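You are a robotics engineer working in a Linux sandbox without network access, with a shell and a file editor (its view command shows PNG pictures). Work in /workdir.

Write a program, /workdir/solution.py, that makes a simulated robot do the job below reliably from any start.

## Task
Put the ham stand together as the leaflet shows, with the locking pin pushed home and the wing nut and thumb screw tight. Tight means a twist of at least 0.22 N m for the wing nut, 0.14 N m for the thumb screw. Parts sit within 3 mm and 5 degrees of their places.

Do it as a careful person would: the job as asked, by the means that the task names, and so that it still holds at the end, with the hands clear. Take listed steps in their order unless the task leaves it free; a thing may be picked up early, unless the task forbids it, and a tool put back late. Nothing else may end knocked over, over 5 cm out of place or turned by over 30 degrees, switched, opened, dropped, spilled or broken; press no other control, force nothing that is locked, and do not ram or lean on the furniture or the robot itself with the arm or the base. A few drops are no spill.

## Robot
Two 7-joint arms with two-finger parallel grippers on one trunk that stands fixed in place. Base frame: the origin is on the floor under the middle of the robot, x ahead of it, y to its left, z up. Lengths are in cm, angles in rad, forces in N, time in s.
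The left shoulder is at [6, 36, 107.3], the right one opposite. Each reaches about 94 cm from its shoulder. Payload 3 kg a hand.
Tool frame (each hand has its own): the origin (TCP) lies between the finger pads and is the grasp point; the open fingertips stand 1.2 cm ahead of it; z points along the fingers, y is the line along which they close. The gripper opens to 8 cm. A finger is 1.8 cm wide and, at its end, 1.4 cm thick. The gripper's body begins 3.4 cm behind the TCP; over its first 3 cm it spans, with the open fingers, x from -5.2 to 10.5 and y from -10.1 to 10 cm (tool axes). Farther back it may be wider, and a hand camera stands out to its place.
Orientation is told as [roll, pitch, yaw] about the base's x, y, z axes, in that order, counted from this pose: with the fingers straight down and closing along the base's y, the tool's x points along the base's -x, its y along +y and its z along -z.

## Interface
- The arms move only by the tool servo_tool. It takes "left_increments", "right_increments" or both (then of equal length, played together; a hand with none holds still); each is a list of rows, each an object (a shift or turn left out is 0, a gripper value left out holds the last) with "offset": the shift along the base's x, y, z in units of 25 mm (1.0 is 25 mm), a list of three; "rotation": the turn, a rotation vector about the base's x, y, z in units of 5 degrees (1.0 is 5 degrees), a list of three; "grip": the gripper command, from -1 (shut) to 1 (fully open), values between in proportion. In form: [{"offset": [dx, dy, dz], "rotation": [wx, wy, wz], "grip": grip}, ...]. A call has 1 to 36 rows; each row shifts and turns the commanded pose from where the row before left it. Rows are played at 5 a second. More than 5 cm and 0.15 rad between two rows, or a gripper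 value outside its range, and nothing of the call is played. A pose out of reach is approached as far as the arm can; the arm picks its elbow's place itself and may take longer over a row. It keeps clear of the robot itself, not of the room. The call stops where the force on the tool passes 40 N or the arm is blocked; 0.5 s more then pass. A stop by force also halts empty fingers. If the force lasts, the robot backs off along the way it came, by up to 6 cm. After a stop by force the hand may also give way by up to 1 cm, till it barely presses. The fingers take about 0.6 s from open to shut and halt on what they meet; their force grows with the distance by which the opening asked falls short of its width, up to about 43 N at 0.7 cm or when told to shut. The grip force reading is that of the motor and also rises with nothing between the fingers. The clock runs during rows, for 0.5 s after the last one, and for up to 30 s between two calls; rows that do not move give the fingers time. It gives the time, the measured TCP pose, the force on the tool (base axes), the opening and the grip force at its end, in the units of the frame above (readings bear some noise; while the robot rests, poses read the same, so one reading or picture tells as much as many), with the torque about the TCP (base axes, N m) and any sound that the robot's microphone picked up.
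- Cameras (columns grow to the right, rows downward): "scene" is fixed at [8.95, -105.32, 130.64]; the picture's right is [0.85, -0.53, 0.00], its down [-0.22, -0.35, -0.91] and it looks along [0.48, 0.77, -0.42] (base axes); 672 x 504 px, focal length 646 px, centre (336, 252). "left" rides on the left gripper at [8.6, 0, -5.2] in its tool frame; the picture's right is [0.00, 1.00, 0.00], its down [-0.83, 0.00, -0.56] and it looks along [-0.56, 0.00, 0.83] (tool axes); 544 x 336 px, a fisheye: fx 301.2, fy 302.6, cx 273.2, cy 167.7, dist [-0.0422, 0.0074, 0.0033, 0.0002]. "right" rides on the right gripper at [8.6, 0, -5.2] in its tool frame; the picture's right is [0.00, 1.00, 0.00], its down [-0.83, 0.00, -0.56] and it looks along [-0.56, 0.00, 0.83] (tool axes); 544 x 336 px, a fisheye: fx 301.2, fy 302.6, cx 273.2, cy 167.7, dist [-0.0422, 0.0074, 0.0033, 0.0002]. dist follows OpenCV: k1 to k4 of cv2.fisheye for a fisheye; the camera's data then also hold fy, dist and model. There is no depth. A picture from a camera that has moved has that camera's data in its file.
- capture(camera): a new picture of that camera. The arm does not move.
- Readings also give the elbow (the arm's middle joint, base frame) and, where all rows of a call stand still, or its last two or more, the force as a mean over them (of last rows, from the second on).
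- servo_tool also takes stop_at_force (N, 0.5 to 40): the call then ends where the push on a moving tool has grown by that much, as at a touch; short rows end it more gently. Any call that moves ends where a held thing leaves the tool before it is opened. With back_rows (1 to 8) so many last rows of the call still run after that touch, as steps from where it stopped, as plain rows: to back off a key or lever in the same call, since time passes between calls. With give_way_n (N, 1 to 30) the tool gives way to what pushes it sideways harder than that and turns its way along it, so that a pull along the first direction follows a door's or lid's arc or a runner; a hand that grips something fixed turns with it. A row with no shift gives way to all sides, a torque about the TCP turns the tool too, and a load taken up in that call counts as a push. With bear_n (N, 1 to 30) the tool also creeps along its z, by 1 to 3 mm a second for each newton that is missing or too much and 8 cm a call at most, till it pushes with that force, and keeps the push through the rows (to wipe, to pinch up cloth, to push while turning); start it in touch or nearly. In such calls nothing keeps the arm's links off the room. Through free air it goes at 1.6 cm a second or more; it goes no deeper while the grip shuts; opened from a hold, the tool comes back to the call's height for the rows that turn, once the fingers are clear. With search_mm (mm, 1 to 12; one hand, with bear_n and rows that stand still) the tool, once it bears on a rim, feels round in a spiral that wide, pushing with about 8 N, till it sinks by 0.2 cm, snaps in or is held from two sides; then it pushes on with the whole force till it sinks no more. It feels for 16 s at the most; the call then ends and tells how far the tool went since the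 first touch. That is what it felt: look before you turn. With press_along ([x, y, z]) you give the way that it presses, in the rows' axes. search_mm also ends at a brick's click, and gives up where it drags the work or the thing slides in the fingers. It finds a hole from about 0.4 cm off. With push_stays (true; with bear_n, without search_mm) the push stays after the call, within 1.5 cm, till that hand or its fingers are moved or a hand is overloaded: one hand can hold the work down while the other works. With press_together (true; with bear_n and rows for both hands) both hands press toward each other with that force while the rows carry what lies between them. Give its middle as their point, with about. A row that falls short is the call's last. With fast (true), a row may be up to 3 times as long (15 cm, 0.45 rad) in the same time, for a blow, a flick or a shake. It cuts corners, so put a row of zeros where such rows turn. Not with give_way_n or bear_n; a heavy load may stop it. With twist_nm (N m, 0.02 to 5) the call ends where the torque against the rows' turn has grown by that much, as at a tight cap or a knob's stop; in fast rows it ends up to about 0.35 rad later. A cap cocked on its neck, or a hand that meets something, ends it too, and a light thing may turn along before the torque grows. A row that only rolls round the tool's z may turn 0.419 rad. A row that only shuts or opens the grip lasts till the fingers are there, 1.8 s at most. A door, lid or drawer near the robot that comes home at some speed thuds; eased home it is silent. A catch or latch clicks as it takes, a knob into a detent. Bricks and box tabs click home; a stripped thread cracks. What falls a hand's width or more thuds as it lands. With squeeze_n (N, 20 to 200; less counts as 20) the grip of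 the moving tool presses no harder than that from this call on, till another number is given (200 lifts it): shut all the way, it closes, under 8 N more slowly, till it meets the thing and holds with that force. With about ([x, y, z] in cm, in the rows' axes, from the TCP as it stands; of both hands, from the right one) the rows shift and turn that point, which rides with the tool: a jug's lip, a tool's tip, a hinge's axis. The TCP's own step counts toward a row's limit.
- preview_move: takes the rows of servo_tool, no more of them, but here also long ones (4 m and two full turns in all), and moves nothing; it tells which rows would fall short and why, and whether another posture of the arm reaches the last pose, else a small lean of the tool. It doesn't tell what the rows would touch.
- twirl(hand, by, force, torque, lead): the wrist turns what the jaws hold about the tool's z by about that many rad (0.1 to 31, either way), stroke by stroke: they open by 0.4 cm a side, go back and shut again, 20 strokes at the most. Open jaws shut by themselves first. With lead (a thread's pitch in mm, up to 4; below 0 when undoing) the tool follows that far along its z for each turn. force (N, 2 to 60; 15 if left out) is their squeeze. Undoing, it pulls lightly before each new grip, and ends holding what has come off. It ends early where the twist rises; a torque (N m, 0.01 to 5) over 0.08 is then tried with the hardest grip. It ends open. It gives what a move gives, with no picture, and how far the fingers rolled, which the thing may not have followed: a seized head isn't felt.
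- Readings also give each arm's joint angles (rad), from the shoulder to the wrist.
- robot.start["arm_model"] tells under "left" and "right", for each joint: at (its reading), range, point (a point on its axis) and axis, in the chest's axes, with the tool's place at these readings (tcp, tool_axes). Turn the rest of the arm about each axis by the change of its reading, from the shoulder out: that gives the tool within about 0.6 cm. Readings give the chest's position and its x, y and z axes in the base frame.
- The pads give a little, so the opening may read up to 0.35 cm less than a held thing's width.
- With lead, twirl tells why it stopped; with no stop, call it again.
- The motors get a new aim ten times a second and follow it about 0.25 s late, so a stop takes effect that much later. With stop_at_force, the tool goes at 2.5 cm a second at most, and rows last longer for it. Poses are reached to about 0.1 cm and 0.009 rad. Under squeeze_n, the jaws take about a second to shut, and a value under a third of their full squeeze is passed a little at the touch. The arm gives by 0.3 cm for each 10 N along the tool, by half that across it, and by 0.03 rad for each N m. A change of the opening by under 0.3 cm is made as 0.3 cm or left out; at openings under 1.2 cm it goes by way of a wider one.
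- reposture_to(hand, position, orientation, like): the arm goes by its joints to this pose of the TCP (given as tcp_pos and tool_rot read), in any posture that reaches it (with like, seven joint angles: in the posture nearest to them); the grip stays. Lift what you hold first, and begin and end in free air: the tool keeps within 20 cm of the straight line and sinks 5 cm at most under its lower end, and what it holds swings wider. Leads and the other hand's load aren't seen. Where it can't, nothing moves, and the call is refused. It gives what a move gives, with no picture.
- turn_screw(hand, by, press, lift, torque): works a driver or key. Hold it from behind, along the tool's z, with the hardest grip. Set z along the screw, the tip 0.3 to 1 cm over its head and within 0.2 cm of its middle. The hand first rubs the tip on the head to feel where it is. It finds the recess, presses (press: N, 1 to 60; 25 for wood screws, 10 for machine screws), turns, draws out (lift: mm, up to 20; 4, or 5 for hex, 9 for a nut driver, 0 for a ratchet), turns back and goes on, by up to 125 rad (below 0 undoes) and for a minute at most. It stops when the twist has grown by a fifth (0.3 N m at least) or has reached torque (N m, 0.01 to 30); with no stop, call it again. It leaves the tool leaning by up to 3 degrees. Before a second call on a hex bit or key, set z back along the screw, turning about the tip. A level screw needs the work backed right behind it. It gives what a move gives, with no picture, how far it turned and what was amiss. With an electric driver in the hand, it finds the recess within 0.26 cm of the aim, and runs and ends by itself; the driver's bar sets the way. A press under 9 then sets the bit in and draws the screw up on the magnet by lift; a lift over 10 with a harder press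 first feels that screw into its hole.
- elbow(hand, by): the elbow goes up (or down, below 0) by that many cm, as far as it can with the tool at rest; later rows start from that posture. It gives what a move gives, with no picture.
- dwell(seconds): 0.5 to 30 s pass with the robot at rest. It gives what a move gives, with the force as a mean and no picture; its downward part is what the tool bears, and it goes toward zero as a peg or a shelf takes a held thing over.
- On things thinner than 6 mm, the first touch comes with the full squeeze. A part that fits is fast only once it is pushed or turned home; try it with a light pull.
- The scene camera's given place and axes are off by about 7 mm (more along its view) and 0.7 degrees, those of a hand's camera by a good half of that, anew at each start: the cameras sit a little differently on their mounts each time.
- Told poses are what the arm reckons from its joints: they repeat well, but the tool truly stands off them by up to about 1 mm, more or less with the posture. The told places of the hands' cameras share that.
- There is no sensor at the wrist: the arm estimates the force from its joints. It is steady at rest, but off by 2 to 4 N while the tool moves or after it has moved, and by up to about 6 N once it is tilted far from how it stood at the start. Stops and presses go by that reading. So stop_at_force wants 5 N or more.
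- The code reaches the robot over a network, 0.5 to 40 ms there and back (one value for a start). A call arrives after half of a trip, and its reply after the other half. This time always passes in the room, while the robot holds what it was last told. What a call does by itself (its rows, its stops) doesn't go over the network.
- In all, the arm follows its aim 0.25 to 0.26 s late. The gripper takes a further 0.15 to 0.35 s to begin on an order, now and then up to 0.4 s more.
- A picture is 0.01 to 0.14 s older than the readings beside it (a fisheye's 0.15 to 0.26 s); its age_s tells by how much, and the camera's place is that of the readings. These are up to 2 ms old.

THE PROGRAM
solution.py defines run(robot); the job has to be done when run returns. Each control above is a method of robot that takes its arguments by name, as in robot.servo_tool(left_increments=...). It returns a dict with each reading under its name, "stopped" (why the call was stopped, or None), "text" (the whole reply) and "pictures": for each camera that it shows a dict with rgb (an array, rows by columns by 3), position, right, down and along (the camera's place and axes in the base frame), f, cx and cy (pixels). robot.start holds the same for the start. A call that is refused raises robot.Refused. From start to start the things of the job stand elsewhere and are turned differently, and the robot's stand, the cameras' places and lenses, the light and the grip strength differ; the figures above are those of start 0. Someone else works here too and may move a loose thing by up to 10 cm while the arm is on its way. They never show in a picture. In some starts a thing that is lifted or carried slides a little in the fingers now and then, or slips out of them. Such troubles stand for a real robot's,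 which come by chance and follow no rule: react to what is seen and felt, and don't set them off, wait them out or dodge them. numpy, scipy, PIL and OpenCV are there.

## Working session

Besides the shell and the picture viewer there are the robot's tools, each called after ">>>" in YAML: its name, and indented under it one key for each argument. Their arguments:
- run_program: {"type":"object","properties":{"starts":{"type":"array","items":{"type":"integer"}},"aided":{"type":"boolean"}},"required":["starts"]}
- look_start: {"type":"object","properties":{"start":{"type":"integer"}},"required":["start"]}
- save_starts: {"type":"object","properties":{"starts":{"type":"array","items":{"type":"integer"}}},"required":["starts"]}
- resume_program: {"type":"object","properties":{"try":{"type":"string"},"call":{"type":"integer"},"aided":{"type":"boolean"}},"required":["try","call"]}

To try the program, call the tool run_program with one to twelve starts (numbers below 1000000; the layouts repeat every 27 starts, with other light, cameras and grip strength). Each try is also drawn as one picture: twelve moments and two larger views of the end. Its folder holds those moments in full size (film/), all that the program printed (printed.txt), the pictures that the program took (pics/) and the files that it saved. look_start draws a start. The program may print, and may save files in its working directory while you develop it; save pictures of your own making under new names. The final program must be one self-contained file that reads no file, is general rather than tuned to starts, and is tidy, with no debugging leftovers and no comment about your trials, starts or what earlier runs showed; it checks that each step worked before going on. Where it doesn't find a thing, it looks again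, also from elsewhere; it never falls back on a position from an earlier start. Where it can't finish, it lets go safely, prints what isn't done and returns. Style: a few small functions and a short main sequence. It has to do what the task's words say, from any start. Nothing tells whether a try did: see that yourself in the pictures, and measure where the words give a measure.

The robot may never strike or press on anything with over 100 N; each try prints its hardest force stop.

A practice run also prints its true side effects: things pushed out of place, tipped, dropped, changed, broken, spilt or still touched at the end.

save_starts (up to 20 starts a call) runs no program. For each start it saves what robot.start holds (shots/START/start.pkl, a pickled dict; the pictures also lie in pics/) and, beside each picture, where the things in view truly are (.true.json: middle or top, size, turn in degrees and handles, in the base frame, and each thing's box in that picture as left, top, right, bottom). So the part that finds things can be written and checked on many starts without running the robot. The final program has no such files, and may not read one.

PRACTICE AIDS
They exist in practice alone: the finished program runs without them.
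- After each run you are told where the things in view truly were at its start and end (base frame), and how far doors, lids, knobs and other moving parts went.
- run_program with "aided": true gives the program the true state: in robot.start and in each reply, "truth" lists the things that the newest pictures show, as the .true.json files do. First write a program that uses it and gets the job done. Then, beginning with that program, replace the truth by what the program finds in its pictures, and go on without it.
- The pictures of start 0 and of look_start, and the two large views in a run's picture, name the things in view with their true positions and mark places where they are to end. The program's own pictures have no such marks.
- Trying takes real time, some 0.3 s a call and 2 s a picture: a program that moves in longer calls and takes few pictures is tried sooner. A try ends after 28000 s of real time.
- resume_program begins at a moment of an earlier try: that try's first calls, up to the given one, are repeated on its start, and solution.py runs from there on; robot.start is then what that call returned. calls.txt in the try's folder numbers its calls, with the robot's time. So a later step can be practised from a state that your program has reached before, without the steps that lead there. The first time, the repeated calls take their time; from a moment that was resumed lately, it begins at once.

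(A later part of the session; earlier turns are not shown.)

```bash
cd /workdir; cat src/c_arm.py src/e_plan.py
```

```text
# ---------------------------------------------------------------- the arms

MARGIN = 1.6
BACK = 4.


class Trouble(Exception):
    """A step did not work."""


class NoWay(Trouble):
    """An arm cannot get to a pose."""


class Thing:
    """A shape and where it is."""

    def __init__(self, name, shape, at):
        self.name, self.shape, self.pose = name, shape, at

    @property
    def middle(self):
        return carry(self.pose, self.shape.middle)

    def nudge(self, step):
        """Shifts it and turns it about its middle."""
        self.pose = nudge(self.pose @ shift(*self.shape.middle), step) @ shift(*-self.shape.middle)


def clearance(points, things, radii=0., far=3.):
    """For each set of points, or of balls, how far it stays from the things; no more than far is told."""
    flat, radii = points.reshape(-1, 3), np.broadcast_to(radii, points.shape[:-1]).ravel()
    least, low, high = np.full(len(flat), far), points.min(-2), points.max(-2)
    reach = far + radii.max()
    for thing in things:
        corners = carry(thing.pose, thing.shape.corners)
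        lo, hi = corners.min(0) - reach, corners.max(0) + reach
        near = np.flatnonzero(np.repeat(((high > lo) & (low < hi)).all(-1), points.shape[-2]))
        near = near[((flat[near] > lo) & (flat[near] < hi)).all(1)]
        if len(near):
            least[near] = np.minimum(least[near], thing.shape.depth(carry(inv(thing.pose), flat[near])) - radii[near])
    return least.reshape(points.shape[:-1]).min(-1)


class Chain:
    """The kinematics of one arm, for many postures at once."""
    RADII = np.array([6.5, 5.5, 5.5, 6.5, 6.2, 6.5, 6.8, 6.8, 8.5])

    def __init__(self, start, side):
        model, chest = start['arm_model'][side], pose(start['chest position'], np.transpose(start['chest axes']))
        self.at, (self.low, self.high) = np.array(model['at']), np.transpose(model['range'])
        self.points, self.axes = carry(chest, model['point']), unit(np.array(model['axis']) @ chest[:3, :3].T)
        self.tool, self.mirror = read_pose(start, side), np.sign(self.axes[0, 2])
        self.low, self.high = self.low + (.2, .1, 1.5, .55, .9, .9, .12), self.high - (.2, .1, 1.5, .15, .9, .15, .12)

    def forward(self, q):
        """The tool's poses, and a point and the axis of each joint."""
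        frame, points, axes = np.tile(np.eye(4), (len(q), 1, 1)), [], []
        for point, axis, angle in zip(self.points, self.axes, (q - self.at).T[..., None, None]):
            points.append(carry(frame, point[None])[:, 0])
            axes.append(frame[:, :3, :3] @ axis)
            spin = np.zeros((4, 4))
            spin[:3] = np.c_[np.cross(np.eye(3), axis), np.cross(point, axis)]
            frame = frame @ (np.eye(4) + np.sin(angle) * spin + (1 - np.cos(angle)) * (spin @ spin))
        return frame @ self.tool, np.stack(points, 1), np.stack(axes, 1)

    def seed(self, tools):
        """Elbow-up postures that point the arm at the tools and roll the hand like them."""
        way = tools[:, :3, 3] - 20 * tools[:, :3, 2] - self.points[0]
        q = np.tile([0, .4, 0, 1.7, 0, 1.5, 0], (len(tools), 1))
        q[:, 0] = np.arctan2(way[:, 1], way[:, 0]) * self.mirror
        now, _, axes = self.forward(q)
        spin = tools[:, :3, :3] @ np.swapaxes(now[:, :3, :3], 1, 2)
        sine = (axes[:, 6] * np.cross(np.swapaxes(now[:, :3, :3], 1, 2), np.swapaxes(tools[:, :3, :3], 1, 2)).sum(1)).sum(1)
        cosine = np.trace(spin, axis1=1, axis2=2) - (now[:, :3, 2] * tools[:, :3, 2]).sum(1)
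        middle = (self.low[6] + self.high[6]) / 2
        q[:, 6] = (np.arctan2(sine, cosine) - middle + np.pi) % (2 * np.pi) + middle - np.pi
        return q

    def solve(self, tools, q=None, pull=.1, rounds=16):
        """Postures that come nearest to the tool poses, and the strain in each: infinite where it falls short."""
        q = self.seed(tools) if q is None else np.array(np.broadcast_to(q, (len(tools), 7)))
        for left in range(rounds, -1, -1):
            now, points, axes = self.forward(q)
            miss = np.c_[(tools - now)[:, :3, 3] / 30, np.cross(now[:, :3, :3], tools[:, :3, :3], axis=1).sum(2) / 2]
            if left:
                rates = np.concatenate([np.cross(axes, now[:, None, :3, 3] - points) / 30, axes], 2)
                ease = -pull * (left > 4) * q * (0, 0, 1, 0, .5, 0, 0)
                wanted = miss - (ease[:, None] @ rates)[:, 0]
                rates = rates * np.where((q <= self.low) | (q >= self.high), .1 if left % 4 else 1, 1)[..., None]
                step = ease + (rates @ np.linalg.solve(np.swapaxes(rates, 1, 2) @ rates + .003 * np.eye(6), wanted[..., None]))[..., 0]
                q = (q + step / np.maximum(1, abs(step).max(1, keepdims=True) / .4)).clip(self.low, self.high)
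        room = np.minimum(q - self.low, self.high - q)
        strain = ((1 - room / .4).clip(0) ** 2).sum(1) + .3 * (q[:, 2] ** 2 + q[:, 4] ** 2)
        facing = (now[:, :3, :3] * tools[:, :3, :3]).sum((1, 2)) > 2
        return q, np.where((np.linalg.norm(miss, axis=1) < .003) & facing, strain, np.inf)

    def balls(self, q):
        """Where the balls lie that enclose the wrist and the forearm."""
        tool, points, axes = self.forward(q)
        forearm = [points[:, 5] + self.mirror * (inward * axes[:, 5] - back * axes[:, 4])
                   for back, inward in ((0, 0), (0, 7.5), (9, 6.5), (19, 2), (28, 0))]
        return np.stack([tool[:, :3, 3] - back * tool[:, :3, 2] for back in (14, 19, 25)] + forearm + [points[:, 3]], 1)


def read_pose(reply, side):
    return pose(reply[side + '_tcp_pos'], Rotation.from_euler('xyz', reply[side + '_tool_rot']).as_matrix()) @ turn(Y, 180)


def row_for(a, b):
    step = gap(a, b)
    return dict(offset=list(step[:3] / 2.5), rotation=list(np.degrees(step[3:]) / 5))


def jaws(width):
    return dict(grip=float(np.clip(width / 4 - 1, -1, 1)))


class Arm:
    """One arm: its latest readings, what it holds, and its moves."""

    def __init__(self, robot, side):
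        self.robot, self.side, self.chain = robot, side, Chain(robot.start, side)
        self.aim = self.held = self.hold = self.leg = None
        self.shunned = []
        self.note(robot.start)
        lens = robot.start['pictures'][side]
        self.mount = inv(self.tool) @ pose(lens['position'], Rotation.from_matrix(np.c_[lens['right'], lens['down'], lens['along']]).as_matrix())

    def note(self, reply):
        side = self.side
        self.tool, self.joints = read_pose(reply, side), np.array(reply[side + '_joint angles'])
        self.width = reply[side + '_grip_width']
        if self.held:
            self.held.pose = self.tool @ self.hold
            if self.width < self.leg.grasp.width - .55:
                name, self.held = self.held.name, None
                raise Trouble('the %s has slipped out' % name)
        return reply

    def play(self, rows, **options):
        return self.note(self.robot.servo_tool(**{self.side + '_increments': rows}, **options))

    def follow(self, poses, **options):
        """Takes the tool through poses that lie a row apart.  Tells why it was stopped, if it was."""
        for first in range(0, len(poses), 36):
            piece = list(poses[first:first + 36])
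            rows = [row_for(a, b) for a, b in zip([self.tool if first == 0 else poses[first - 1]] + piece, piece)]
            stopped = self.play(rows, **options)['stopped']
            if stopped:
                return stopped

    def move(self, to, step=2., **options):
        """A straight move."""
        return self.follow(between([self.tool, to], step), **options)

    def settle(self, to):
        """Goes to a pose near by as exactly as the joints' steps allow."""
        for _ in range(5):
            self.move(to, step=.4)
            if apart(self.tool, to)[0] < .045:
                break

    def bear(self, way, newtons, rows=8, **options):
        """Creeps on till the hand pushes with a force."""
        return self.play([{}] * rows, bear_n=newtons, press_along=list(way), **options)

    def twist(self, count):
        """The torque about the upright, as a mean of some readings at rest."""
        return np.mean([self.robot.dwell(seconds=.5)[self.side + '_wrist_torque'][2] for _ in range(count)])

    def roll(self, degrees, pace, before=(), after=(), **options):
        """Rolls the tool about its own z, by so many degrees a row."""
        count = int(abs(degrees) / pace) + 1
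        return self.play([*before, *[dict(rotation=list(self.tool[:3, 2] * degrees / count / 5))] * count, *after], **options)['stopped']

    def wrist_room(self):
        """How many degrees the tool can still roll about its own z: back and on."""
        return sorted(np.degrees(self.chain.mirror * (limit[6] - self.joints[6])) for limit in (self.chain.low, self.chain.high))

    def grip(self, width, **options):
        self.play([jaws(width), {}], **options)

    def body(self, tool=None):
        """This arm as a thing in the other one's way: as it stands, or as it would at a tool pose, with some margin."""
        tool, q, margin = (self.tool, self.joints[None], 0) if tool is None else (tool, self.chain.solve(tool[None])[0], 1)
        balls = carry(inv(tool), self.chain.balls(q)[0])
        cube = lathe((.5, -1), (1.05, -.45), (1.05, .45), (.5, 1), n=8)
        bodies = HAND + [carry(finger, body) for finger in fingers(self.width) for body in FINGER]
        return Thing(self.side + ' arm', Solid(bodies + [at + r * cube for at, r in zip(balls, self.chain.RADII + margin)]), tool)

    def room(self, q, things, tools=None, width=None):
        """The clearance of the arm, and of what it holds, in each of these postures."""
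        points = hand_points(self.width if width is None else width)
        if self.held:
            points = np.vstack([points, carry(self.hold, self.held.shape.skin)])
        tools = self.chain.forward(q)[0] if tools is None else tools
        return np.minimum(clearance(carry(tools, points), things), clearance(self.chain.balls(q), things, self.chain.RADII))

    def route(self, to, end, things):
        """The shortest clear chain of straight joint moves to a posture, by way of postures round both ends and high between them."""
        scattered = np.random.default_rng(0).normal((-.5, 0, 1), 1, (60, 3)) * np.linspace(1.5, 9, 60)[:, None]
        offsets = np.vstack([np.outer((3, 6, 10, 15, 22, 30), Z), scattered])
        middle = (self.joints + end) / 2
        high = shift(-8, 0, 20) @ self.chain.forward(middle[None])[0][0]
        nodes = np.vstack([self.chain.solve(np.array([shift(*offset) @ at for offset in offsets[::k]]), q)[0]
                           for at, q, k in ((self.tool, self.joints, 1), (to, end, 1), (high, middle, 3))])
        nodes = np.vstack([self.joints, end, nodes[self.room(nodes, things) > MARGIN]])
        rooms = self.room(nodes, things)
        rooms[:2] -= .1 + abs(rooms[:2]) / 2
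        lengths = np.linalg.norm((nodes[:, None] - nodes) * (1, 1, .7, .7, .4, .4, .2), axis=2) + .1

        @functools.cache
        def clear(a, b):
            way = abs(nodes[b] - nodes[a]).max()
            share = np.linspace(0, 1, int(way / .03) + 3)
            needed = np.minimum(np.minimum(rooms[a] + 3 * way * share, rooms[b] + 3 * way * (1 - share)), MARGIN - .1)
            q = nodes[a] + share[:, None] * (nodes[b] - nodes[a])
            return all((self.room(q[k::3], things) >= needed[k::3]).all() for k in (1, 0, 2))

        for _ in range(600):
            before, path = dijkstra(lengths, indices=0, return_predecessors=True)[1], [1]
            if before[1] < 0:
                break
            while path[0]:
                path.insert(0, before[path[0]])
            edges = sorted(zip(path, path[1:]), key=lambda edge: rooms[list(edge)].min())
            blocked = next((edge for edge in edges if not clear(*edge)), None)
            if not blocked:
                return nodes[path]
            lengths[blocked] = 0
            lengths[:, [node for node in blocked if node > 1]] *= 1.1
        raise NoWay('the %s arm finds no free way' % self.side)

    def travel(self, to, things):
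        """Goes to a pose round whatever is in the way."""
        for _ in range(3):
            (end,), (strain,) = self.chain.solve(to[None], self.chain.solve((to @ shift(z=BACK))[None])[0], pull=0)
            if np.isinf(strain):
                raise NoWay('the %s arm cannot reach' % self.side)
            corners, poses = self.route(to, end, things), [self.tool]
            for a, b in zip(corners, corners[1:]):
                tools = self.chain.forward(np.linspace(a, b, 30))[0]
                errors = np.linspace(gap(tools[0], poses[-1]), gap(tools[-1], to) * (b == end).all(), 30)
                poses += between([nudge(*pair) for pair in zip(tools, errors)], 3.)
            stopped = self.follow(poses[1:])
            if stopped:
                raise Trouble(stopped)
            distance, angle = apart(self.tool, to)
            if distance < .4 and angle < 2:
                return
        raise NoWay('the %s arm falls short' % self.side)


def between(poses, step):
    """Poses along a path, at most step cm and 7 degrees apart and closer at its ends; the first is left out."""
    steps = np.array([gap(a, b) for a, b in zip(poses, poses[1:])])
    along = np.r_[0, np.cumsum(np.maximum(np.linalg.norm(steps[:, :3], axis=1) / step, np.linalg.norm(steps[:, 3:], axis=1) / .12) + 1e-6)]
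    for count in itertools.count(max(1, int(along[-1]))):
        pace = np.minimum(np.minimum(np.arange(count) + 1, count - np.arange(count)) * max(.3, .6 / step), 1)
        if pace.sum() >= along[-1]:
            break
    places = np.interp(np.cumsum(pace) / pace.sum() * along[-1], along, np.arange(len(poses)))
    return [nudge(poses[k], steps[k] * (place - k)) for place in places for k in [min(int(place), len(steps) - 1)]]


# ---------------------------------------------------------------- planning

Stop = collections.namedtuple('Stop', 'pose way cost fold', defaults=(0, None))
Leg = collections.namedtuple('Leg', 'cost arm grasp source target')
NO_LEG = Leg(np.inf, None, None, None, None)
LIFT = 3.5 * Z


def tool_costs(arm, tools, widths, way, things, backs=BACK):
    """The cost of bringing the open hand to each pose from so far behind, and of drawing it away along the way."""
    widths, behind = np.broadcast_to(widths, len(tools)), tools.copy()
    behind[:, :3, 3] -= np.reshape(backs, (-1, 1)) * tools[:, :3, 2]
    costs, least, tight = np.full(len(tools), np.inf), np.ones(len(tools)), np.zeros(len(tools))
    good = np.flatnonzero(tools[:, 2, 2] < .1)
    if len(good):
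        good = good[clearance(carry(tools[good], np.vstack(HAND)), things, far=.5) > .08]
    q = np.zeros((len(tools), 7))
    if len(good):
        q[good], costs[good] = arm.chain.solve(tools[good])
    for moved in (tools, behind, shift(*way) @ tools, tools @ shift(z=-BACK / 3), shift(*.4 * unit(way)) @ tools):
        for width in set(widths[np.isfinite(costs)]):
            good = np.flatnonzero(np.isfinite(costs) & (widths == width))
            there, strain = arm.chain.solve(moved[good], q[good], pull=0, rounds=4)
            room = np.minimum(clearance(carry(moved[good], hand_points(width + SLACK)), things, far=.6),
                              clearance(arm.chain.balls(there), things, arm.chain.RADII, far=.6))
            least[good] = np.minimum(least[good], room + .4 * (moved is tools))
            tight[good] = np.maximum(tight[good], .1 - room)
            costs[good] = np.where(room > -.08, np.maximum(costs[good], strain), np.inf)
    good = np.flatnonzero(np.isfinite(costs))
    if len(good):
        costs[good] += 3 * (clearance(carry(shift(z=5) @ behind[good], HAND_SKIN), things, far=1.) < 1)
    for tool in arm.shunned:
        costs += 5 * np.exp(-((tools - tool) ** 2 * (4, 4, 4, .05)).sum((1, 2)))
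    return costs + 1.5 * (1 + tools[:, 2, 2]) + 8 * (1 - least / .6).clip(0) ** 2 + 100 * tight


def visit(arm, kind, stop, grasps, things):
    """What it costs an arm to hold a part at a stop by each grasp, in its camera's sight, and the best of the like poses of the part."""
    likes = stop.pose @ turns(stop.fold or kind.fold)
    tools = (likes @ np.array([grasp.tool for grasp in grasps])[:, None]).reshape(-1, 4, 4)
    widths, backs = np.repeat([(grasp.width, grasp.back + .5) for grasp in grasps], len(likes), axis=0).T
    costs = tool_costs(arm, tools, widths, stop.way, things, backs)
    good, sight = np.isfinite(costs), np.linspace(arm.mount[:3, 3], (3, 0, -1.8), 8)
    if good.any():
        costs[good] += 3 * (clearance(carry(shift(*stop.way) @ tools[good], sight), things, far=.7) < .7)
    costs = costs.reshape(-1, len(likes))
    return costs.min(1) + [grasp.cost for grasp in grasps], likes[costs.argmin(1)]


def righted(grasp):
    """A skew grasp as it is once the jaws have squared the part up."""
    return grasp._replace(tool=grasp.tool @ turn(X, -grasp.skew), skew=0) if grasp.skew else grasp


def plan(arms, kind, source, target, waysides, things, hands):
    """The first carry of the cheapest chain found that takes a part by wayside stops to a target, where one of the hands holds it."""
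    tables = collections.defaultdict(lambda: np.full(len(kind.grasps), np.nan))

    def costs(arm, stop, which):
        table = tables[arm, id(stop)]
        new = which[np.isnan(table[which])]
        if len(new):
            table[new] = visit(arm, kind, stop, [kind.grasps[k] if stop is source else righted(kind.grasps[k]) for k in new], things)[0]
        return table[which]

    def carry_by(arm, a, b):
        which = np.arange(len(kind.grasps))
        which = which[np.isfinite(costs(arm, b if b is target else a, which))]
        if not len(which):
            return NO_LEG
        total = costs(arm, a, which) + costs(arm, b, which) + b.cost
        return Leg(total.min(), arm, kind.grasps[which[total.argmin()]], a, b)

    def leg(a, b):
        return min((carry_by(arm, a, b) for arm in (hands if b is target else arms)), key=lambda option: option.cost)

    first = leg(source, target)
    best, ahead, behind = first.cost, [], []
    for count, stop in enumerate(waysides):
        if best < 6 + count / 6:
            break
        ahead.append(leg(source, stop))
        behind.append(leg(stop, target))
        if ahead[-1].cost + behind[-1].cost < best:
            best, first = ahead[-1].cost + behind[-1].cost, ahead[-1]
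    if best < np.inf:
        return first
    ahead, behind = (sorted((a for a in legs if a.cost < np.inf), key=lambda a: a.cost) for legs in (ahead, behind))
    for a, b in sorted(itertools.product(ahead, behind), key=lambda pair: pair[0].cost + pair[1].cost):
        if leg(a.target, b.source).cost < np.inf:
            return a
    return NO_LEG


def waysides(kind, tops, things):
    """Free places on level tops where a part can be put down for a new grasp; the handiest first."""
    stops = []
    for top, spots in tops:
        for spot, rest in itertools.product(spots, kind.headings(kind.rests[:kind.steady], 30)):
            at = top.pose @ shift(*spot) @ rest
            points = carry(at, kind.skin)
            feet = carry(inv(top.pose), points[points[:, 2] < points[:, 2].min() + .1]) - spot
            borne = feet[top.shape.depth(feet + spot - .2 * Z) < 0]
            steady = len(borne) == len(feet) or len(borne) > 2 and (borne.min(0)[:2] < -1.2).all() and (borne.max(0)[:2] > 1.2).all()
            if steady and clearance(points[None] + .7 * Z, things)[0] > .6:
                stops.append(Stop(at, LIFT, 2 + np.hypot(at[0, 3] - 55, at[1, 3]) / 20))
    return sorted(stops, key=lambda stop: stop.cost)
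```

```bash
cd /workdir; cat src/d_see.py
```

```text
# ---------------------------------------------------------------- seeing

FINGER_SOLID = Solid(FINGER)
FAINT, UNSEEN, SEEN, SURE = .22, .26, .32, .42
DICE = np.random.default_rng(0).normal(size=(1500, 6)) * np.linspace(0, 1, 1500)[:, None] ** .15


class View:
    """A picture from a hand's camera, taken at rest."""

    def __init__(self, arm):
        arm.note(arm.robot.dwell(seconds=.5))
        self.lens = arm.robot.capture(camera=arm.side)['pictures'][arm.side]
        self.arm, self.tool, self.error = arm, arm.tool, np.zeros(6)
        self.blinds = [Thing('finger', FINGER_SOLID, arm.tool @ finger) for finger in fingers(arm.width)]
        self.image = cv2.GaussianBlur(255 * (self.lens['rgb'].astype(np.float32) / 255) ** 1.5, (0, 0), .7)
        self.size = np.array(self.image.shape[1::-1])
        self.discount([])

    @property
    def camera(self):
        return nudge(self.tool @ self.arm.mount, self.error) if self.error.any() else self.tool @ self.arm.mount

    def project(self, x, y, z):
        """The columns and rows of points that are given in the camera's frame."""
        lens, r = self.lens, np.sqrt(x * x + y * y) + 1e-6
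        angle = np.arctan2(r, z)
        square, bent = np.minimum(angle, 1.3) ** 2, 0
        for k in lens['dist'][::-1]:
            bent = (bent + float(k)) * square
        bent = (bent + 1) * angle / r
        return x * bent * float(lens['f']) + float(lens['cx']), y * bent * float(lens['fy']) + float(lens['cy'])

    def pixels(self, points):
        return np.stack(self.project(*carry(inv(self.camera), points).T), -1)

    def covers(self, points, margin):
        pixels = self.pixels(points)
        return ((pixels > -margin) & (pixels < self.size - 1 + margin)).all(-1)

    def sees(self, points, others):
        """Which of the points are in the picture and not hidden."""
        eye, seen = self.camera[:3, 3], self.covers(points, -4)
        rays = unit(points - eye)
        for other in list(others) + self.blinds:
            to = other.middle - eye
            near = np.flatnonzero(seen & (to @ to - (rays @ to) ** 2 < other.shape.radius ** 2))
            if len(near):
                back = inv(other.pose)
                seen[near] = ~other.shape.hides(carry(back, points[near]), carry(back, eye))
        return seen

    def outline(self, thing, others=None):
        """The points of a thing's edges that it and the others don't hide, their pixels, the edges' normals and lengths."""
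        rows = thing.shape.outline(carry(inv(thing.pose), self.camera[:3, 3]))
        if others is not None:
            rows = rows[self.sees(carry(thing.pose, rows[:, :3]), [other for other in others if other is not thing])]
        points = carry(thing.pose, rows[:, :3])
        pixels = self.pixels(points)
        along = (self.pixels(points + .01 * rows[:, 3:6] @ thing.pose[:3, :3].T) - pixels) * 100
        return points, pixels, unit(along)[:, ::-1] * (1, -1), np.linalg.norm(along, axis=1) * rows[:, 12]

    def offsets(self, pixels, normals, reach):
        """How far along each normal the picture has its edge, and how clear that is, from 0 to 1."""
        steps = np.arange(-reach - 1, reach + 1.01, .5)
        lines = pixels[:, None] + steps[:, None] * normals[:, None]
        lines = [(lines + k * normals[:, None, ::-1] * (1, -1)).astype(np.float32) for k in (-1, 0, 1)]
        profile = np.mean([cv2.remap(self.image, line, None, cv2.INTER_LINEAR, borderMode=cv2.BORDER_REPLICATE) for line in lines], 0)
        slope = np.linalg.norm(profile[:, 2:] - profile[:, :-2], axis=2) / (2 * np.sqrt(profile.mean((1, 2)) + 8))[:, None]
        peak = (slope[:, 1:-1] >= slope[:, :-2]) & (slope[:, 1:-1] > slope[:, 2:])
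        merit = peak * np.sqrt(slope[:, 1:-1]) * np.exp(-(steps[2:-2] / reach) ** 2)
        row, best = np.arange(len(pixels)), merit.argmax(1)
        a, b, c = (slope[row, best + k] for k in range(3))
        offset = steps[best + 2] + (.25 * (a - c) / np.minimum(a - 2 * b + c, -1e-6)).clip(-.5, .5)
        return offset, (merit[row, best] > 0) * (b > .12) * b / (b + .4)

    def discount(self, things):
        """Leaves what these things cover out of the edge maps; of a wide slab, only its rim."""
        self.maps, self.covered = {}, np.zeros(self.size[::-1], np.uint8)
        for thing in things + self.blinds:
            for body in thing.shape.bodies:
                corners = carry(thing.pose, body.hull.points)
                if body.hull.area > 1000:
                    _, pixels, normals, lengths = self.outline(thing, [])
                    ends = pixels[:, None] + (lengths[:, None] * normals[:, ::-1] * (1, -1))[:, None] * [[-.5], [.5]]
                    cv2.polylines(self.covered, ends.round().astype(np.int32), False, 1, 2)
                elif self.covers(corners, 20).any():
                    rim = cv2.convexHull(self.pixels(corners).round().astype(np.int32))
                    cv2.polylines(cv2.fillConvexPoly(self.covered, rim, 1), [rim], True, 1, 2)

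    def edge_maps(self, reach):
        """For eight directions: how much more of such an edge lies within reach of a pixel than is usual there."""
        if reach not in self.maps:
            rows, columns = np.gradient(self.image, axis=(0, 1))
            square = ((columns + 1j * rows) ** 2).sum(2) / (cv2.blur(self.image.mean(2), (9, 9)) + 8)
            slope, angle = np.sqrt(abs(square)).astype(np.float32), np.angle(square) / 2
            grid, across = np.mgrid[:self.size[1], :self.size[0]][::-1], np.array([np.cos(angle), np.sin(angle)])
            crest = np.all([slope >= cv2.remap(slope, *(grid + k * across).astype(np.float32), cv2.INTER_LINEAR) for k in (1, -1)], 0)
            maps, crest = [], crest & (self.covered == 0)
            for way in np.arange(8) * np.pi / 8:
                edges = crest * (slope > .12) * slope / (slope + .4) * np.exp(-6 * np.sin(angle - way) ** 2)
                near = cv2.dilate(edges.astype(np.float32), cv2.getStructuringElement(cv2.MORPH_ELLIPSE, (2 * reach - 1,) * 2))
                maps.append(cv2.GaussianBlur(near, (0, 0), .3 + reach / 3) - .7 * cv2.GaussianBlur(near, (0, 0), 4 * reach) - .03)
            self.maps[reach] = np.pad((np.array(maps) * (self.covered == 0))[:, 2:-2, 2:-2], ((0, 0), (2, 2), (2, 2)))
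        return self.maps[reach]

    def matches(self, thing, steps, blur, count, others=None):
        """The edge maps' values at so many points of a thing's outline, after each of many small steps of it."""
        points, _, normals, lengths = self.outline(thing, others)
        if lengths.sum() < 20:
            return np.zeros((len(steps), 0), np.float32)
        picks = np.searchsorted(np.cumsum(lengths), np.arange(.5, count) / count * lengths.sum())
        points, ways = points[picks], np.round(np.arctan2(*normals[picks].T[::-1]) * 8 / np.pi).astype(np.int32) % 8
        back, (width, height) = inv(self.camera), map(int, self.size)
        maps = self.edge_maps(int(np.clip(blur * self.lens['f'] / np.linalg.norm(carry(back, thing.middle)) + 1, 2, 5)))
        rates = np.concatenate([np.tile(np.eye(3)[:, None], (1, count, 1)), np.cross(np.eye(3)[:, None], points - thing.middle)])
        rates = np.concatenate([rates @ back[:3, :3].T, carry(back, points)[None]]).transpose(2, 0, 1)
        columns, rows = self.project(*np.c_[steps, np.ones(len(steps))].astype(np.float32) @ rates.astype(np.float32))
        columns, rows = ((at + .5).clip(0, most - 1).astype(np.int32) for at, most in ((columns, width), (rows, height)))
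        return maps.take((ways * height + rows) * width + columns)


def merits(thing, steps, views, *options):
    """How strongly the pictures speak for a thing after each of many steps."""
    values = np.hstack([np.zeros((len(steps), 0), np.float32)] + [view.matches(thing, steps, *options) for view in views])
    return values.sum(1) / np.sqrt((values != 0).sum(1) + 40)


def search(shape, poses, spots, step, views, count):
    """So many different poses, out of all poses at all spots, in which a shape matches the pictures best."""
    found, best = [], []
    cells = np.unique(np.floor((spots - spots.min(0, initial=1e3)) / max(13, 1.2 * shape.radius)), axis=0, return_inverse=True)[1]
    for near in (spots[cells == cell] for cell in set(cells)):
        seeing = [view for view in views if view.covers(near, 0).any()]
        for at in poses:
            scores = merits(Thing('', shape, shift(*near.mean(0)) @ at), np.c_[near - near.mean(0), 0 * near], seeing, .6 * step, 40)
            found += [(scores[k], near[k], at) for k in np.argsort(-scores)[:3]]
    for _, spot, at in sorted(found, key=lambda entry: -entry[0]):
        if all(mismatch(shape, shift(*spot) @ at, other) > 2.5 * step for other in best):
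            best.append(shift(*spot) @ at)
            if len(best) == count:
                break
    return best


def mismatch(shape, a, b):
    """How far at most the corners of a shape in one pose are from any in another."""
    corners = shape.corners[::1 + len(shape.corners) // 24]
    return np.linalg.norm(carry(a, corners)[:, None] - carry(b, shape.corners), axis=2).min(1).max()


def spread(shifts, turns, frame=np.eye(4)):
    """How far a pose may be off: cm along the axes of a frame and degrees about them."""
    return np.kron(np.eye(2), frame[:3, :3]) * np.r_[np.broadcast_to(shifts, 3), np.radians(np.broadcast_to(turns, 3))]


def rough_fit(thing, loose, views, others):
    """Moves a thing, within its spread, to about where its edges match the pictures best."""
    x = np.zeros(6)
    for scale in (1.3, .6, .3):
        steps = scale * DICE
        scores = merits(thing, steps @ loose.T, views, .3 * scale * abs(loose[:3]).max(), 100, others) - .03 * ((x + steps) ** 2).sum(1)
        x += steps[scores.argmax()]
        thing.nudge(loose @ steps[scores.argmax()])


def fit(loose, views, others, reaches=(4, 3, 2, 1.5), calibrate=False):
    """Moves things, given with their spreads, until their edges lie on those in the pictures.

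    Each outline may look a little swollen, and the cameras' mounts are fitted too if asked.
    Tells for each thing how well it agrees, from 0 to 1; one that is out of sight gets a middling score.
    """
    arms = list(dict.fromkeys(view.arm for view in views)) if calibrate else []
    spreads = dict(loose) | {view: spread(.04, .05) for view in views[len(views) == 1:]} | {arm: spread(.5, .6) for arm in arms}
    columns = {key: slice(6 * k, 6 * k + 6) for k, key in enumerate(spreads)}
    x, scores = np.zeros(6 * len(spreads) + len(loose)), np.full(len(loose), UNSEEN)
    for reach in reaches:
        parts = []
        for view, (k, thing) in itertools.product(views, enumerate(loose)):
            points, pixels, normals, lengths = view.outline(thing, others)
            if len(points):
                pull = np.stack([((view.pixels(points + .01 * e) - pixels) * normals).sum(1) * 100 for e in np.eye(3)], 1)
                rates = np.zeros((len(points), len(x)))
                rates[:, -1 - k] = .6 * np.tanh(((pixels - pixels.mean(0)) * normals).sum(1) / 3)
                about_eye = -np.c_[pull, np.cross(points - view.camera[:3, 3], pull)]
                for key, rate in ((thing, np.c_[pull, np.cross(points - thing.middle, pull)]), (view, about_eye),
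                                  (view.arm, about_eye @ np.kron(np.eye(2), view.tool[:3, :3]))):
                    if key in spreads:
                        rates[:, columns[key]] = rate @ spreads[key]
                parts.append((rates, *view.offsets(pixels, normals, reach), np.minimum(lengths / 4, 1), np.full(len(points), k)))
        if not parts:
            break
        rates, offsets, clear, lengths, owners = map(np.concatenate, zip(*parts))
        step = np.zeros(len(x))
        for _ in range(6):
            weights = clear * lengths / (1 + ((offsets - rates @ step) / (reach / 3)) ** 2) ** 2
            step = np.linalg.solve(rates.T @ (rates * weights[:, None]) + np.eye(len(x)), rates.T @ (weights * offsets) - x)
        x[:-len(loose)] += step[:-len(loose)]
        for key in spreads:
            change = spreads[key] @ step[columns[key]]
            if key in loose:
                key.nudge(change)
            elif key in arms:
                key.mount = nudge(key.mount, change)
            else:
                key.error = key.error + change
        hits = clear * lengths * np.exp(-(offsets - rates @ step) ** 2)
        scores = (np.bincount(owners, hits, len(loose)) + 8 * UNSEEN) / (np.bincount(owners, lengths, len(loose)) + 8)
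    for view in views:
        view.error = np.zeros(6)
    return scores
```

```bash
cd /workdir; cat src/f_bench.py; cat dv.py tv.py th.py w1.py v1.py
```

```text
# ---------------------------------------------------------------- the bench

TABLE = 80.
DOWN = turn(Y, 180)


def on_top(cm=.3, degrees=3.):
    return spread((cm, cm, .03), (.1, .1, degrees))


def in_place(thing):
    """The spread of something that should have stayed where it was seen."""
    return spread((.1, .1, .04), .4) if thing.name in LEAFLET else on_top(.1, .4)


def in_hand(arm, loose=1.):
    small = loose * (arm.held.shape.radius < 3)
    return spread((.15 * loose, .03, .1 * loose), (.5 + 3 * small, 3 * (loose + small), 1 + small), arm.tool)


class Bench:
    """The two arms and all that is known to stand before them."""

    def __init__(self, robot):
        self.arms = [Arm(robot, side) for side in ('left', 'right')]
        self.things, self.known, self.done, self.missing = {}, {}, [], []
        self.rounds, self.first, self.slides = itertools.count(), None, 0

    def to_do(self):
        return [name for name in LEAFLET if name not in self.done]

    def other(self, arm):
        return self.arms[arm is self.arms[0]]

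    def fences(self, part=None):
        """The table, and the room to keep out of: behind and beside the work, and where a missing part may be."""
        board, base = self.first = self.first or (self.things['board'].pose, self.things['base'].pose)
        back, end = 14.7, carry(inv(board), base[:3, 3])[0] + 23.4 + 8 * abs(board[:3, 1] @ base[:3, 0])
        if part:
            back = max(back, carry(inv(board) @ part.pose, part.shape.corners)[:, 1].max() + 1.5)
        bodies = [box(-80, 120, -45, 80, -30, 0), box(-60, 100, 40, 80, 0, 50), box(-60, -25, -12, 80, 0, 21),
                  prism(0, -60, 100, (back, 0), (back, 3.8), (back + 1.7, 5.4), (80, 5.4), (80, 0)),
                  prism(0, end, 120, (-14, 0), (0, 26.7), (80, 26.7), (80, 0))]
        if self.missing:
            bodies.append(box(-24, 22, -16, 20, 0, 1.4 + max(LEAFLET[name][0].high[2] for name in self.missing)))
        return [Thing('fence', Solid([body]), board) for body in bodies]

    def obstacles(self, arm=None, part=None):
        """All that is in an arm's way, but for the part it works on."""
        things = [thing for thing in self.things.values() if thing is not part and not (arm and thing is arm.held)]
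        return things + self.fences(part or arm and arm.aim) + ([self.other(arm).body()] if arm else [])

    def travel(self, arm, to):
        arm.travel(to, self.obstacles(arm))

    def approach(self, arm, to, **options):
        """A straight move to a pose near by, if the arm has room there."""
        if arm.room(arm.chain.solve(to[None], arm.joints, pull=0)[0], self.obstacles(arm), to[None])[0] < -.4:
            raise Trouble('the %s arm has no room' % arm.side)
        arm.move(to, **options)

    def park(self, arm):
        rest = shift(36, -52 * arm.chain.mirror, 116) @ DOWN
        if apart(arm.tool, rest)[0] > 2:
            self.travel(arm, rest)

    def park_both(self):
        """Parks the arms as far as they find a way, first the one that has come farther across."""
        for arm in 2 * sorted(self.arms, key=lambda arm: -arm.chain.mirror * arm.tool[1, 3]):
            with contextlib.suppress(Trouble, KeyError):
                self.park(arm)

    def measure(self, loose, views, least=UNSEEN + .02):
        """Fits things to pictures and tells how well each agrees; one that scores too little keeps its pose."""
        others, poses = list(self.things.values()), [thing.pose for thing in loose]
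        for thing in loose:
            rough_fit(thing, loose[thing], views, others)
        scores = fit(loose, views, others)
        for thing, score, before in zip(loose, scores, poses):
            thing.pose = thing.pose if score >= least else before
            for part in [self.things[name] for name in self.done if thing is self.things.get('base')]:
                part.pose = thing.pose @ inv(before) @ part.pose
        for arm in self.arms:
            if arm.held in loose:
                arm.hold = inv(arm.tool) @ arm.held.pose
        return scores

    def look(self, arm, point, distance, unlike=(), side=Z):
        """Takes a picture of a point from a free place on one side of it, unlike the places of some earlier pictures."""
        if not self.other(arm).held:
            self.park(self.other(arm))
        turns = [turn(Z, yaw) @ turn(Y, -pitch) @ DOWN for yaw in range(0, 360, 20) for pitch in (-30, -15, 0, 15, 30)]
        aims = np.array([(0, -.1, 1), (0, -.12, 1.2), (0, -.14, 1.4), (-.5, -.14, 1.4), (.5, -.14, 1.4)]) * distance
        tools = np.array([shift(*point - carry(at @ arm.mount, aim)) @ at for at in turns for aim in aims])
        eyes, things = (tools @ arm.mount)[:, :3, 3], self.obstacles(arm)
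        q, costs = arm.chain.solve(tools)
        costs += .3 * abs(q - arm.joints).sum(1) + 3 * (np.linalg.norm(side) - unit(eyes - point) @ side)
        costs += np.tile(np.linalg.norm(aims, axis=1) + abs(aims[:, 0]), len(turns)) * 4 / distance
        for view in unlike:
            costs += 2 * np.exp(-(np.array([apart(view.tool, at)[1] for at in tools]) / 50) ** 2)
            costs += 2 * np.exp(-(np.linalg.norm(eyes - view.camera[:3, 3], axis=1) / (.4 * distance)) ** 2)
        good = np.flatnonzero(np.isfinite(costs))
        room = arm.room(q[good], things, tools[good]) if len(good) else good
        costs[good] += np.where(room > MARGIN, 10 * (2.5 - room).clip(0), np.inf)
        costs[clearance(np.linspace(point + 4 * unit(eyes - point), eyes, 30, axis=1), [*self.things.values(), things[-1]]) < .5] = np.inf
        for k in np.argsort(costs)[:np.isfinite(costs).sum()][:20:5]:
            with contextlib.suppress(NoWay):
                arm.travel(tools[k], things)
                return View(arm)
        raise NoWay('the %s arm finds no place to look from' % arm.side)

    def check(self, arm, thing, loose):
        """Refits a thing from where an arm stands; if it is too faint from there, from farther off.  The dark screw may stay faint."""
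        here, least = arm.tool, UNSEEN - .1 * (thing.shape is SCREW)
        if self.measure({thing: loose}, [View(arm)])[0] < least:
            if self.measure({thing: loose}, self.looks(thing.middle, (16 + thing.shape.radius,) * 2, arm))[0] < least + .02:
                raise Trouble('the %s is not where it was' % thing.name)
            self.travel(arm, here)

    def looks(self, point, distances, arm=None):
        """Pictures of a point from different sides."""
        views = []
        for distance in distances:
            views.append(self.look(arm or self.arms[int(point[1] < 0)], point, distance, views))
        return views


def place_of(bench, part):
    _, receiver, place = LEAFLET[part.name]
    return bench.things[receiver].pose @ place


def like_place(bench, part):
    """The place of a round part on its receiver, turned as the part is."""
    return LEAFLET[part.name][2] @ turn(Z, heading(inv(place_of(bench, part)) @ part.pose))


def offset(bench, part):
    """How far a part is out of its place along its way in and across it, and by how many degrees it is turned."""
    off, kind = inv(place_of(bench, part)) @ part.pose, part.shape
    if kind.fold == ROUND or kind is NUT:
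        off = off @ turn(Z, -heading(off))
    return off[2, 3], np.hypot(*off[:2, 3]), min(apart(off, like)[1] for like in turns(kind.fold))


def seated(bench, part, out=0.):
    """Whether a part is in its place, or no farther than so much from it on its way in."""
    height, aside, angle = offset(bench, part)
    return -.45 < height < .25 + out and aside < .25 + out / 10 and angle < 4 + np.degrees(.1 / part.shape.radius) + 4 * out


# ---------------------------------------------------------------- finding things

def grid(centre, reach, step):
    """Spots on the table round a point."""
    spots = np.mgrid[-reach:reach:step, -reach:reach:step, :1].reshape(3, -1).T + (step / 2, step / 2, 0)
    return spots[np.linalg.norm(spots, axis=1) < reach] + (*centre[:2], TABLE)


def resting_spots(bench, centre, reach, step):
    """Where a part may rest near a point and within reach: on the table, the board or the base, or on the crockery behind them."""
    spots, tops = grid(centre, reach, step), [bench.things['board'], bench.things['base']]
    spots = spots[np.min([np.linalg.norm((spots - arm.chain.points[0])[:, :2], axis=1) for arm in bench.arms], 0) < 94]
    bodies = [(top.pose, body.hull) for top in tops for body in top.shape.bodies]
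    outside = np.array([np.maximum(local - hull.max_bound, hull.min_bound - local)[:, :2].max(1)
                        for at, hull in bodies for local in [carry(inv(at), spots)]])
    back = carry(inv(tops[0].pose), spots)[:, 1]
    levels = [(0, (outside.min(0) > -1.5) & (back > -16.5)), (3.7, back > 18)]
    levels += [(hull.max_bound[2], out < (1.5 if hull.min_bound[2] == 0 else .5)) for (_, hull), out in zip(bodies, outside)]
    return np.vstack([spots[where] + height * Z for height, where in levels])


def guesses(bench, thing, poses, spots, step, views):
    """Poses of a thing that the pictures speak for, each after its score; the best comes first."""
    others, found = [other for other in bench.things.values() if other is not thing], []
    for view in views:
        view.discount(others)
    for thing.pose in search(thing.shape, poses, spots, step, views, 6):
        score, = bench.measure({thing: spread(.7 * step, np.degrees(step / thing.shape.radius))}, views, 0)
        if clearance(carry(thing.pose, thing.shape.corners)[None], others)[0] > -.5:
            found.append((score, thing.pose))
    for view in views:
        view.discount([])
    return sorted(found, key=lambda guess: -guess[0])


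def calibrate(bench, views):
    """Fits the cameras' mounts along with all that has been found."""
    loose = {thing: spread(.1, 1) if thing.name in LEAFLET else on_top(.5, 2) for thing in bench.things.values()}
    return fit(loose, views, list(loose), (14, 10, 7, 5, 3, 2, 1.5, 1.5)[4 * (len(loose) > 2):], calibrate=True)


def find_tops(bench, old):
    """Finds the board and the base, first from afar, and tells the pictures that it took."""
    table = Thing('table', Solid([box(48, 150, -100, 100, 0, TABLE + 24)]), np.eye(4))
    aside = 3 * np.sin(2 * next(bench.rounds))
    for arm in bench.arms:
        arm.travel(shift(44, aside - 24 * arm.chain.mirror, TABLE + 40) @ DOWN, [table, bench.other(arm).body(), *old.values()])
    views, found = [View(arm) for arm in bench.arms], {}
    for name, shape, yaws in (('board', BOARD, range(-135, -44, 3)), ('base', BASE, range(0, 360, 3))):
        top = Thing(name, shape, None)
        best = guesses(bench, top, [turn(Z, yaw) for yaw in yaws], grid((70, 0), 42, 1.2), 1.2, views)
        if not best or best[0][0] < FAINT:
            raise Trouble('the %s is not in sight' % name)
        top.pose = flat(best[0][1], TABLE)
        found[name] = top
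    bench.things.update(found)
    for name, (kind, receiver, place) in LEAFLET.items():
        if name in bench.done:
            spin = heading(inv(old[receiver].pose) @ old[name].pose) * (kind is NUT)
            bench.things[name] = Thing(name, kind, bench.things[receiver].pose @ place @ turn(Z, spin))
    for arm, top in zip(bench.arms, found.values()):
        views += bench.looks(top.middle, (27,) * 4, arm)
    if bench.done:
        bench.measure({found['base']: on_top(1, 2)}, views)
    if calibrate(bench, views)[:2].min() < SEEN:
        raise Trouble('the board and the base are not clear in the pictures')
    return views


def confirm(bench, part, poses, views):
    """Whether the pictures show a part in one of some likely poses."""
    for part.pose in poses:
        if bench.measure({part: spread((.15, .15, .05), 1.5)}, views)[0] > SEEN + .04:
            return True
    return False


def scrutinize(bench, part, at, step):
    """Looks closely where a part may be: the best score, which counts for less among the crockery, its pose and the pictures."""
    kind, part.pose = part.shape, at
    try:
        views = bench.looks(part.middle, (12 + 1.5 * kind.radius,) * 3)
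    except Trouble:
        return 0, at, []
    spots = resting_spots(bench, part.middle, 1.6 + kind.radius / 3, step)
    found = [(bench.measure({part: spread(step, np.degrees(step / kind.radius))}, views, 0)[0], part.pose)]
    found += guesses(bench, part, kind.headings(kind.leans, min(20, np.degrees(step / kind.radius))), spots, step, views)
    score, at = max(found, key=lambda guess: guess[0])
    return score - .08 * (carry(inv(bench.first[0]) @ at, kind.middle)[1] > 18), at, views


def locate(bench, part, views, last):
    """Finds a part where it was last, or near there, or else anywhere in some pictures; tells those that it took of it."""
    kind, step = part.shape, min(1.2, part.shape.radius / 4.5)
    tried = [scrutinize(bench, part, at, .8 * step) for at in last]
    areas = [(close, carry(at, kind.middle), 12, 3) for at, (_, _, close) in zip(last, tried)]
    for pictures, centre, reach, most in areas + [(views, carry(bench.things['board'].pose, (10, 4, 0)), 38 + 20 * len(last), 7)]:
        spots, found = resting_spots(bench, centre, reach, step), []
        for rest in kind.rests:
            if pictures and all(guess[0] < SURE for guess in tried + found):
                found += guesses(bench, part, kind.headings([rest], np.degrees(step / kind.radius)), spots, step, pictures)
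        for _, at in sorted(found, key=lambda guess: -guess[0]):
            if len(tried) < most and all(score < SURE and np.linalg.norm(carry(at - other, kind.middle)) > 1.2 for score, other, _ in tried):
                tried.append(scrutinize(bench, part, at, .8 * step))
    score, at, close = max(tried, key=lambda guess: guess[0], default=(0, None, None))
    if score < (SEEN + .02 if kind.radius < 3 else SURE - .02):
        part.pose = next(iter(last), None)
        raise Trouble('the %s is not in sight' % part.name)
    part.pose = at
    return close


def review(bench, views):
    """Looks closely at the newest part of the stand, and strikes off one that is no longer in its place, unless a later one locks it there."""
    newest = bench.things[bench.done[-1] if bench.done else 'base']
    views = views + bench.looks(newest.middle, (17, 17), bench.arms[1])
    scores = dict(zip(bench.things, calibrate(bench, views)))
    for name in list(bench.done):
        locked = name in ('upright', 'collar', 'washer') and max(bench.done, key=list(LEAFLET).index) != name
        if not locked and (scores[name] < FAINT or not seated(bench, bench.things[name])):
            bench.done.remove(name)
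            raise Trouble('the %s is out of its place' % name)


def take_stock(bench, doubted):
    """Finds everything anew; a doubted part is not expected where it was."""
    old, bench.things = bench.known | bench.things, {}
    bench.known, bench.missing = old, sorted(bench.to_do(), key=lambda name: -LEAFLET[name][0].high[2])
    views = find_tops(bench, old)
    board = bench.things['board'].pose
    for name in list(bench.missing):
        part, likely = Thing(name, LEAFLET[name][0], None), [board @ HOLDERS[name]] if name in HOLDERS else []
        if name in old and name != doubted:
            likely += [old[name].pose, board @ inv(old['board'].pose) @ old[name].pose]
        if confirm(bench, part, likely, views[2:]):
            bench.things[name] = part
            bench.missing.remove(name)
    while bench.missing:
        part = Thing(bench.missing[0], LEAFLET[bench.missing[0]][0], None)
        views += locate(bench, part, views[:10], [old[part.name].pose] if part.name in old else [])
        bench.things[bench.missing.pop(0)] = part
    review(bench, views)
"dev only: runs core.run with a trace file, snapshots and a picture log"
from harness import *
import harness,builtins
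TR=open('trace.txt','w',buffering=1); T0=time.time()
def tr(*a):
    r=CUR.get('robot'); builtins.print('%4d %4.0f %4.0f'%(r.n,r.last.get('clock',0),time.time()-T0) if r else '',*a,file=TR)
harness.print=tr
def both(*a): tr(*a); builtins.print(CUR['robot'].n,*a)
core.print=both
def wrap(o,name,pre=None,post=None):
    f=getattr(o,name)
    def g(*a,**k):
        x=pre(*a,**k) if pre else None
        r=f(*a,**k)
        if post: post(r,x,*a,**k)
        return r
    setattr(o,name,g)
def terr(t):
    c=[np.array(x['centre']) for x in CUR['robot'].last.get('truth') or [] if NAMES.get(x['name']) and NAMES[x['name']] in t.name]
    return str(min((t.middle-x for x in c),key=np.linalg.norm).round(1)) if c else ''
def fmt(g): return '%s %s'%(g[:3].round(2),np.degrees(g[3:]).round(1))
def postm(r,x,bench,loose,views,*a):
    if sys._getframe(2).f_code.co_name not in('guesses','confirm') and not(sys._getframe(2).f_code.co_name in('inspect','slide_base') and (any(t.shape is NUT for t in loose) or len(loose)==1) and r[0]<.42):
        for t,sc,b in zip(loose,r,x): tr('    fit@%s v%d %s %.2f d%s e%s'%(sys._getframe(2).f_code.co_name,len(LOG)-1,t.name,sc,fmt(gap(b@shift(*t.shape.middle),t.pose@shift(*t.shape.middle))),terr(t)))
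wrap(Bench,'measure',lambda b,loose,*a,**k:[t.pose for t in loose],postm)
wrap(Bench,'__init__',lambda b,r:CUR.update(bench=b))
def prepick(bench,leg,part): tr('  pick',part.name,leg.arm.side,'cost %.1f w%.2f'%(leg.cost,leg.grasp.width),'at',leg.grasp.tool[:3,3].round(2),'z',leg.grasp.tool[:3,2].round(2),'to',leg.target.pose[:3,3].round())
wrap(core,'pick',prepick,lambda r,x,b,leg,p:tr('   held',leg.arm.width,'tilt %.0f'%np.degrees(np.arccos(-leg.arm.tool[2,2].clip(-1,1)))))
wrap(core,'lower',None,lambda r,x,arm,goal,over:tr('   lowered',fmt(gap(goal,arm.held.pose))))
def postbear(r,x,arm,*a,**k): tr('   bear',arm.side,a[1],k.get('search_mm',''),fmt(gap(x,arm.tool)),[r[s+'_contact_force'] for s in('left','right') if s+'_contact_force' in r and (s==arm.side or CUR.get('tag')=='pin')],np.round(offset(CUR['bench'],arm.held),2) if arm.held else '')
wrap(Arm,'bear',lambda arm,*a,**k:arm.tool,postbear)
wrap(Arm,'twist',None,lambda r,x,arm,n:n>1 and tr('   twist',n,round(r,2),arm.width,tyaw(CUR['tag'][:4])))
def tyaw(w): return [(t['yaw'],t['centre'][2]) for t in CUR['robot'].last.get('truth') or [] if w in t['name']]
wrap(Arm,'roll',lambda arm,*a,**k:arm.tool,lambda r,x,arm,deg,*a,**k:deg>0 and tr('   stroke %.0f of %d w%.2f'%(apart(x,arm.tool)[1],deg,arm.width),CUR['robot'].last[arm.side+'_contact_force'],CUR['robot'].last[arm.side+'_wrist_torque'][2],tyaw('wing')))
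wrap(core,'wring',lambda arm,t:tr('   wring',arm.side,'tilt %.0f heading %.0f'%(np.degrees(np.arccos(-arm.tool[2,2].clip(-1,1))),heading(arm.tool)+90),tyaw(CUR['tag'][:4])),lambda r,x,arm,t:tr('   wrung',r,tyaw(CUR['tag'][:4])))
wrap(Arm,'grip',None,lambda r,x,arm,w,**k:w==0 and tr('   shut',arm.side,arm.width,CUR['robot'].last[arm.side+'_finger_force'],CUR['robot'].last[arm.side+'_contact_force']))
wrap(core,'inspect',None,lambda r,x,b,arm,p,*a,**k:tr('   inspected',np.round(offset(b,p),2)))
wrap(core,'take_stock',lambda *a:tr('stock',a[1:]),lambda r,x,b,*a:snap(CUR['robot'],b,'stock'))
wrap(core,'scrutinize',None,lambda r,x,b,p,*a:tr('   close',p.name,round(r[0],2),r[1][:3,3].round(1)))
wrap(core,'calibrate',None,lambda r,x,b,v:tr('   cal',r.round(2),' '.join(t.name[:3]+terr(t) for t in b.things.values())))
wrap(core,'let_go',lambda b:(tr('   at',' '.join('%s:%d'%(f.name,f.lineno) for f in traceback.extract_tb(sys.exc_info()[2]) if f.name!='g')),snap(CUR['robot'],b,'trouble')))
def preinstall(b,name): CUR.update(tag=name); tr('INSTALL',name)
def postinstall(r,x,b,name): snap(CUR['robot'],b,name)
wrap(core,'install',preinstall,postinstall)
def restore(robot,run,n):
    "the stock of an earlier try of the same start"
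    b=unsnap(robot,run,n); robot.n=0; CUR['bench']=b; b.known=dict(b.things)
    for a in b.arms: a.note(robot.start)
    return b
def go(f):
    def run(robot):
        CUR['robot']=robot=Robot(robot); CUR['tag']='none'
        try: f(robot)
        except Exception: both(traceback.format_exc()[-900:])
        finally: pickle.dump(LOG,open('log.pkl','wb')); both('clock %.0f real %.0f'%(robot.last.get('clock',0),time.time()-T0))
    return run
"tv.py RUN from to [all]: compact trace"
import sys,glob,re
f=glob.glob('/workdir/runs/%s/trace.txt'%sys.argv[1])[0]; a,b=int(sys.argv[2]),int(sys.argv[3])
for l in open(f):
    m=re.match(r'\s*(\d+)\s+(\d+)\s+(\d+) (.*)',l)
    if not m or not a<=int(m[1])<=b or 'snap' in l or 'stocked' in l: continue
    t=re.sub(r'stops so far: \d+, the hardest at \d+ N( \| )?','',m[4].strip()).strip()
    if t.endswith(('servo_tool]','dwell]')) or t.startswith(('held','lowered','stock','cal')) and len(sys.argv)<5 or re.search(r'hand\): force;',t): continue
    if t.startswith('fit@') and len(sys.argv)<5:
        sc=float(re.search(r' (\d\.\d\d) d',t)[1]); e=[abs(float(x)) for x in re.findall(r'-?\d+\.\d*',t.split(' e')[-1])] if ' e[' in t else []
        if sc>.33 and max(e+[0])<.25 or 'scrut' in t: continue
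    if t.startswith('cal'): t=t.split(']')[0]
    t=re.sub(r'\s+',' ',t).replace('[ ','[').replace(' ]',']').replace('-0. ','0 ').replace('0. ','0 ').replace('-0.]','0]').replace('0.]','0]').replace('servo_tool','').replace('fit@','').replace('stopped in row','stop@').replace('the commanded pose is now the measured one','')
    print(m[1],t[:190])
"th.py RUN word...: where things truly were whenever that changed"
from harness import *
L=getlog(sys.argv[1])
for w in sys.argv[2:]:
    last=None
    for i,l in enumerate(L):
        for t in l['truth']:
            if w in t['name'] and not(l['held'] and w in l['held']):
                c=np.r_[t['centre'],t['yaw']]
                if last is None or abs(c-last)[:3].max()>.15: print(w,'v%d n%d'%(i,l['n']),l['tag'],c); last=c
"w1.py RUN: one line for each wring"
import sys,glob,re
for run in sys.argv[1:]:
  f=glob.glob('/workdir/runs/%s/trace.txt'%run)[0]; print(run); cur=None
  for l in open(f):
    t=l[15:].strip() if l[:4].strip().isdigit() else l
    t=re.sub(r'^\s*\d+\s+\d+\s+\d+\s+','',l).strip(); n=l.split()[0] if l.split() else ''
    if t.startswith('wring'): cur=n+' '+t[6:].replace('heading','h').replace('tilt','t')+' '; idle=None
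    elif cur and t.startswith('twist'):
        p=t.split(); 
        if p[1]=='4': idle=float(p[2])
        else: cur+=' %.2f/%s'%(float(p[2])-idle,re.search(r'\((-?\d+)',t)[1] if '(' in t else '')
    elif cur and t.startswith('shut'): cur+='w'+t.split()[2]
    elif cur and t.startswith('wrung'): print(cur,t[5:]); cur=None
    elif 'Trouble' in t: print(n,t)
from harness import *
L=getlog(sys.argv[1]); ims=[]; size=int(sys.argv[3]) if len(sys.argv)>3 else 530
for i in eval(sys.argv[2]):
    l=L[i]; v=Offline(l); T=things_of(l); f=[T[k] for k in l.get('fits',{}) if k in T]
    crop=[t for t in f if t.name not in('base','board','upright')] if len(sys.argv)>4 else None
    ims.append(picture(v,f,T.values(),size,crop or None,pad=int(sys.argv[4]) if len(sys.argv)>4 else 0,label='%d n%d %s %s'%(i%len(L),l['n'],l['side'],l['tag'])))
tile(ims); print(len(L))
```

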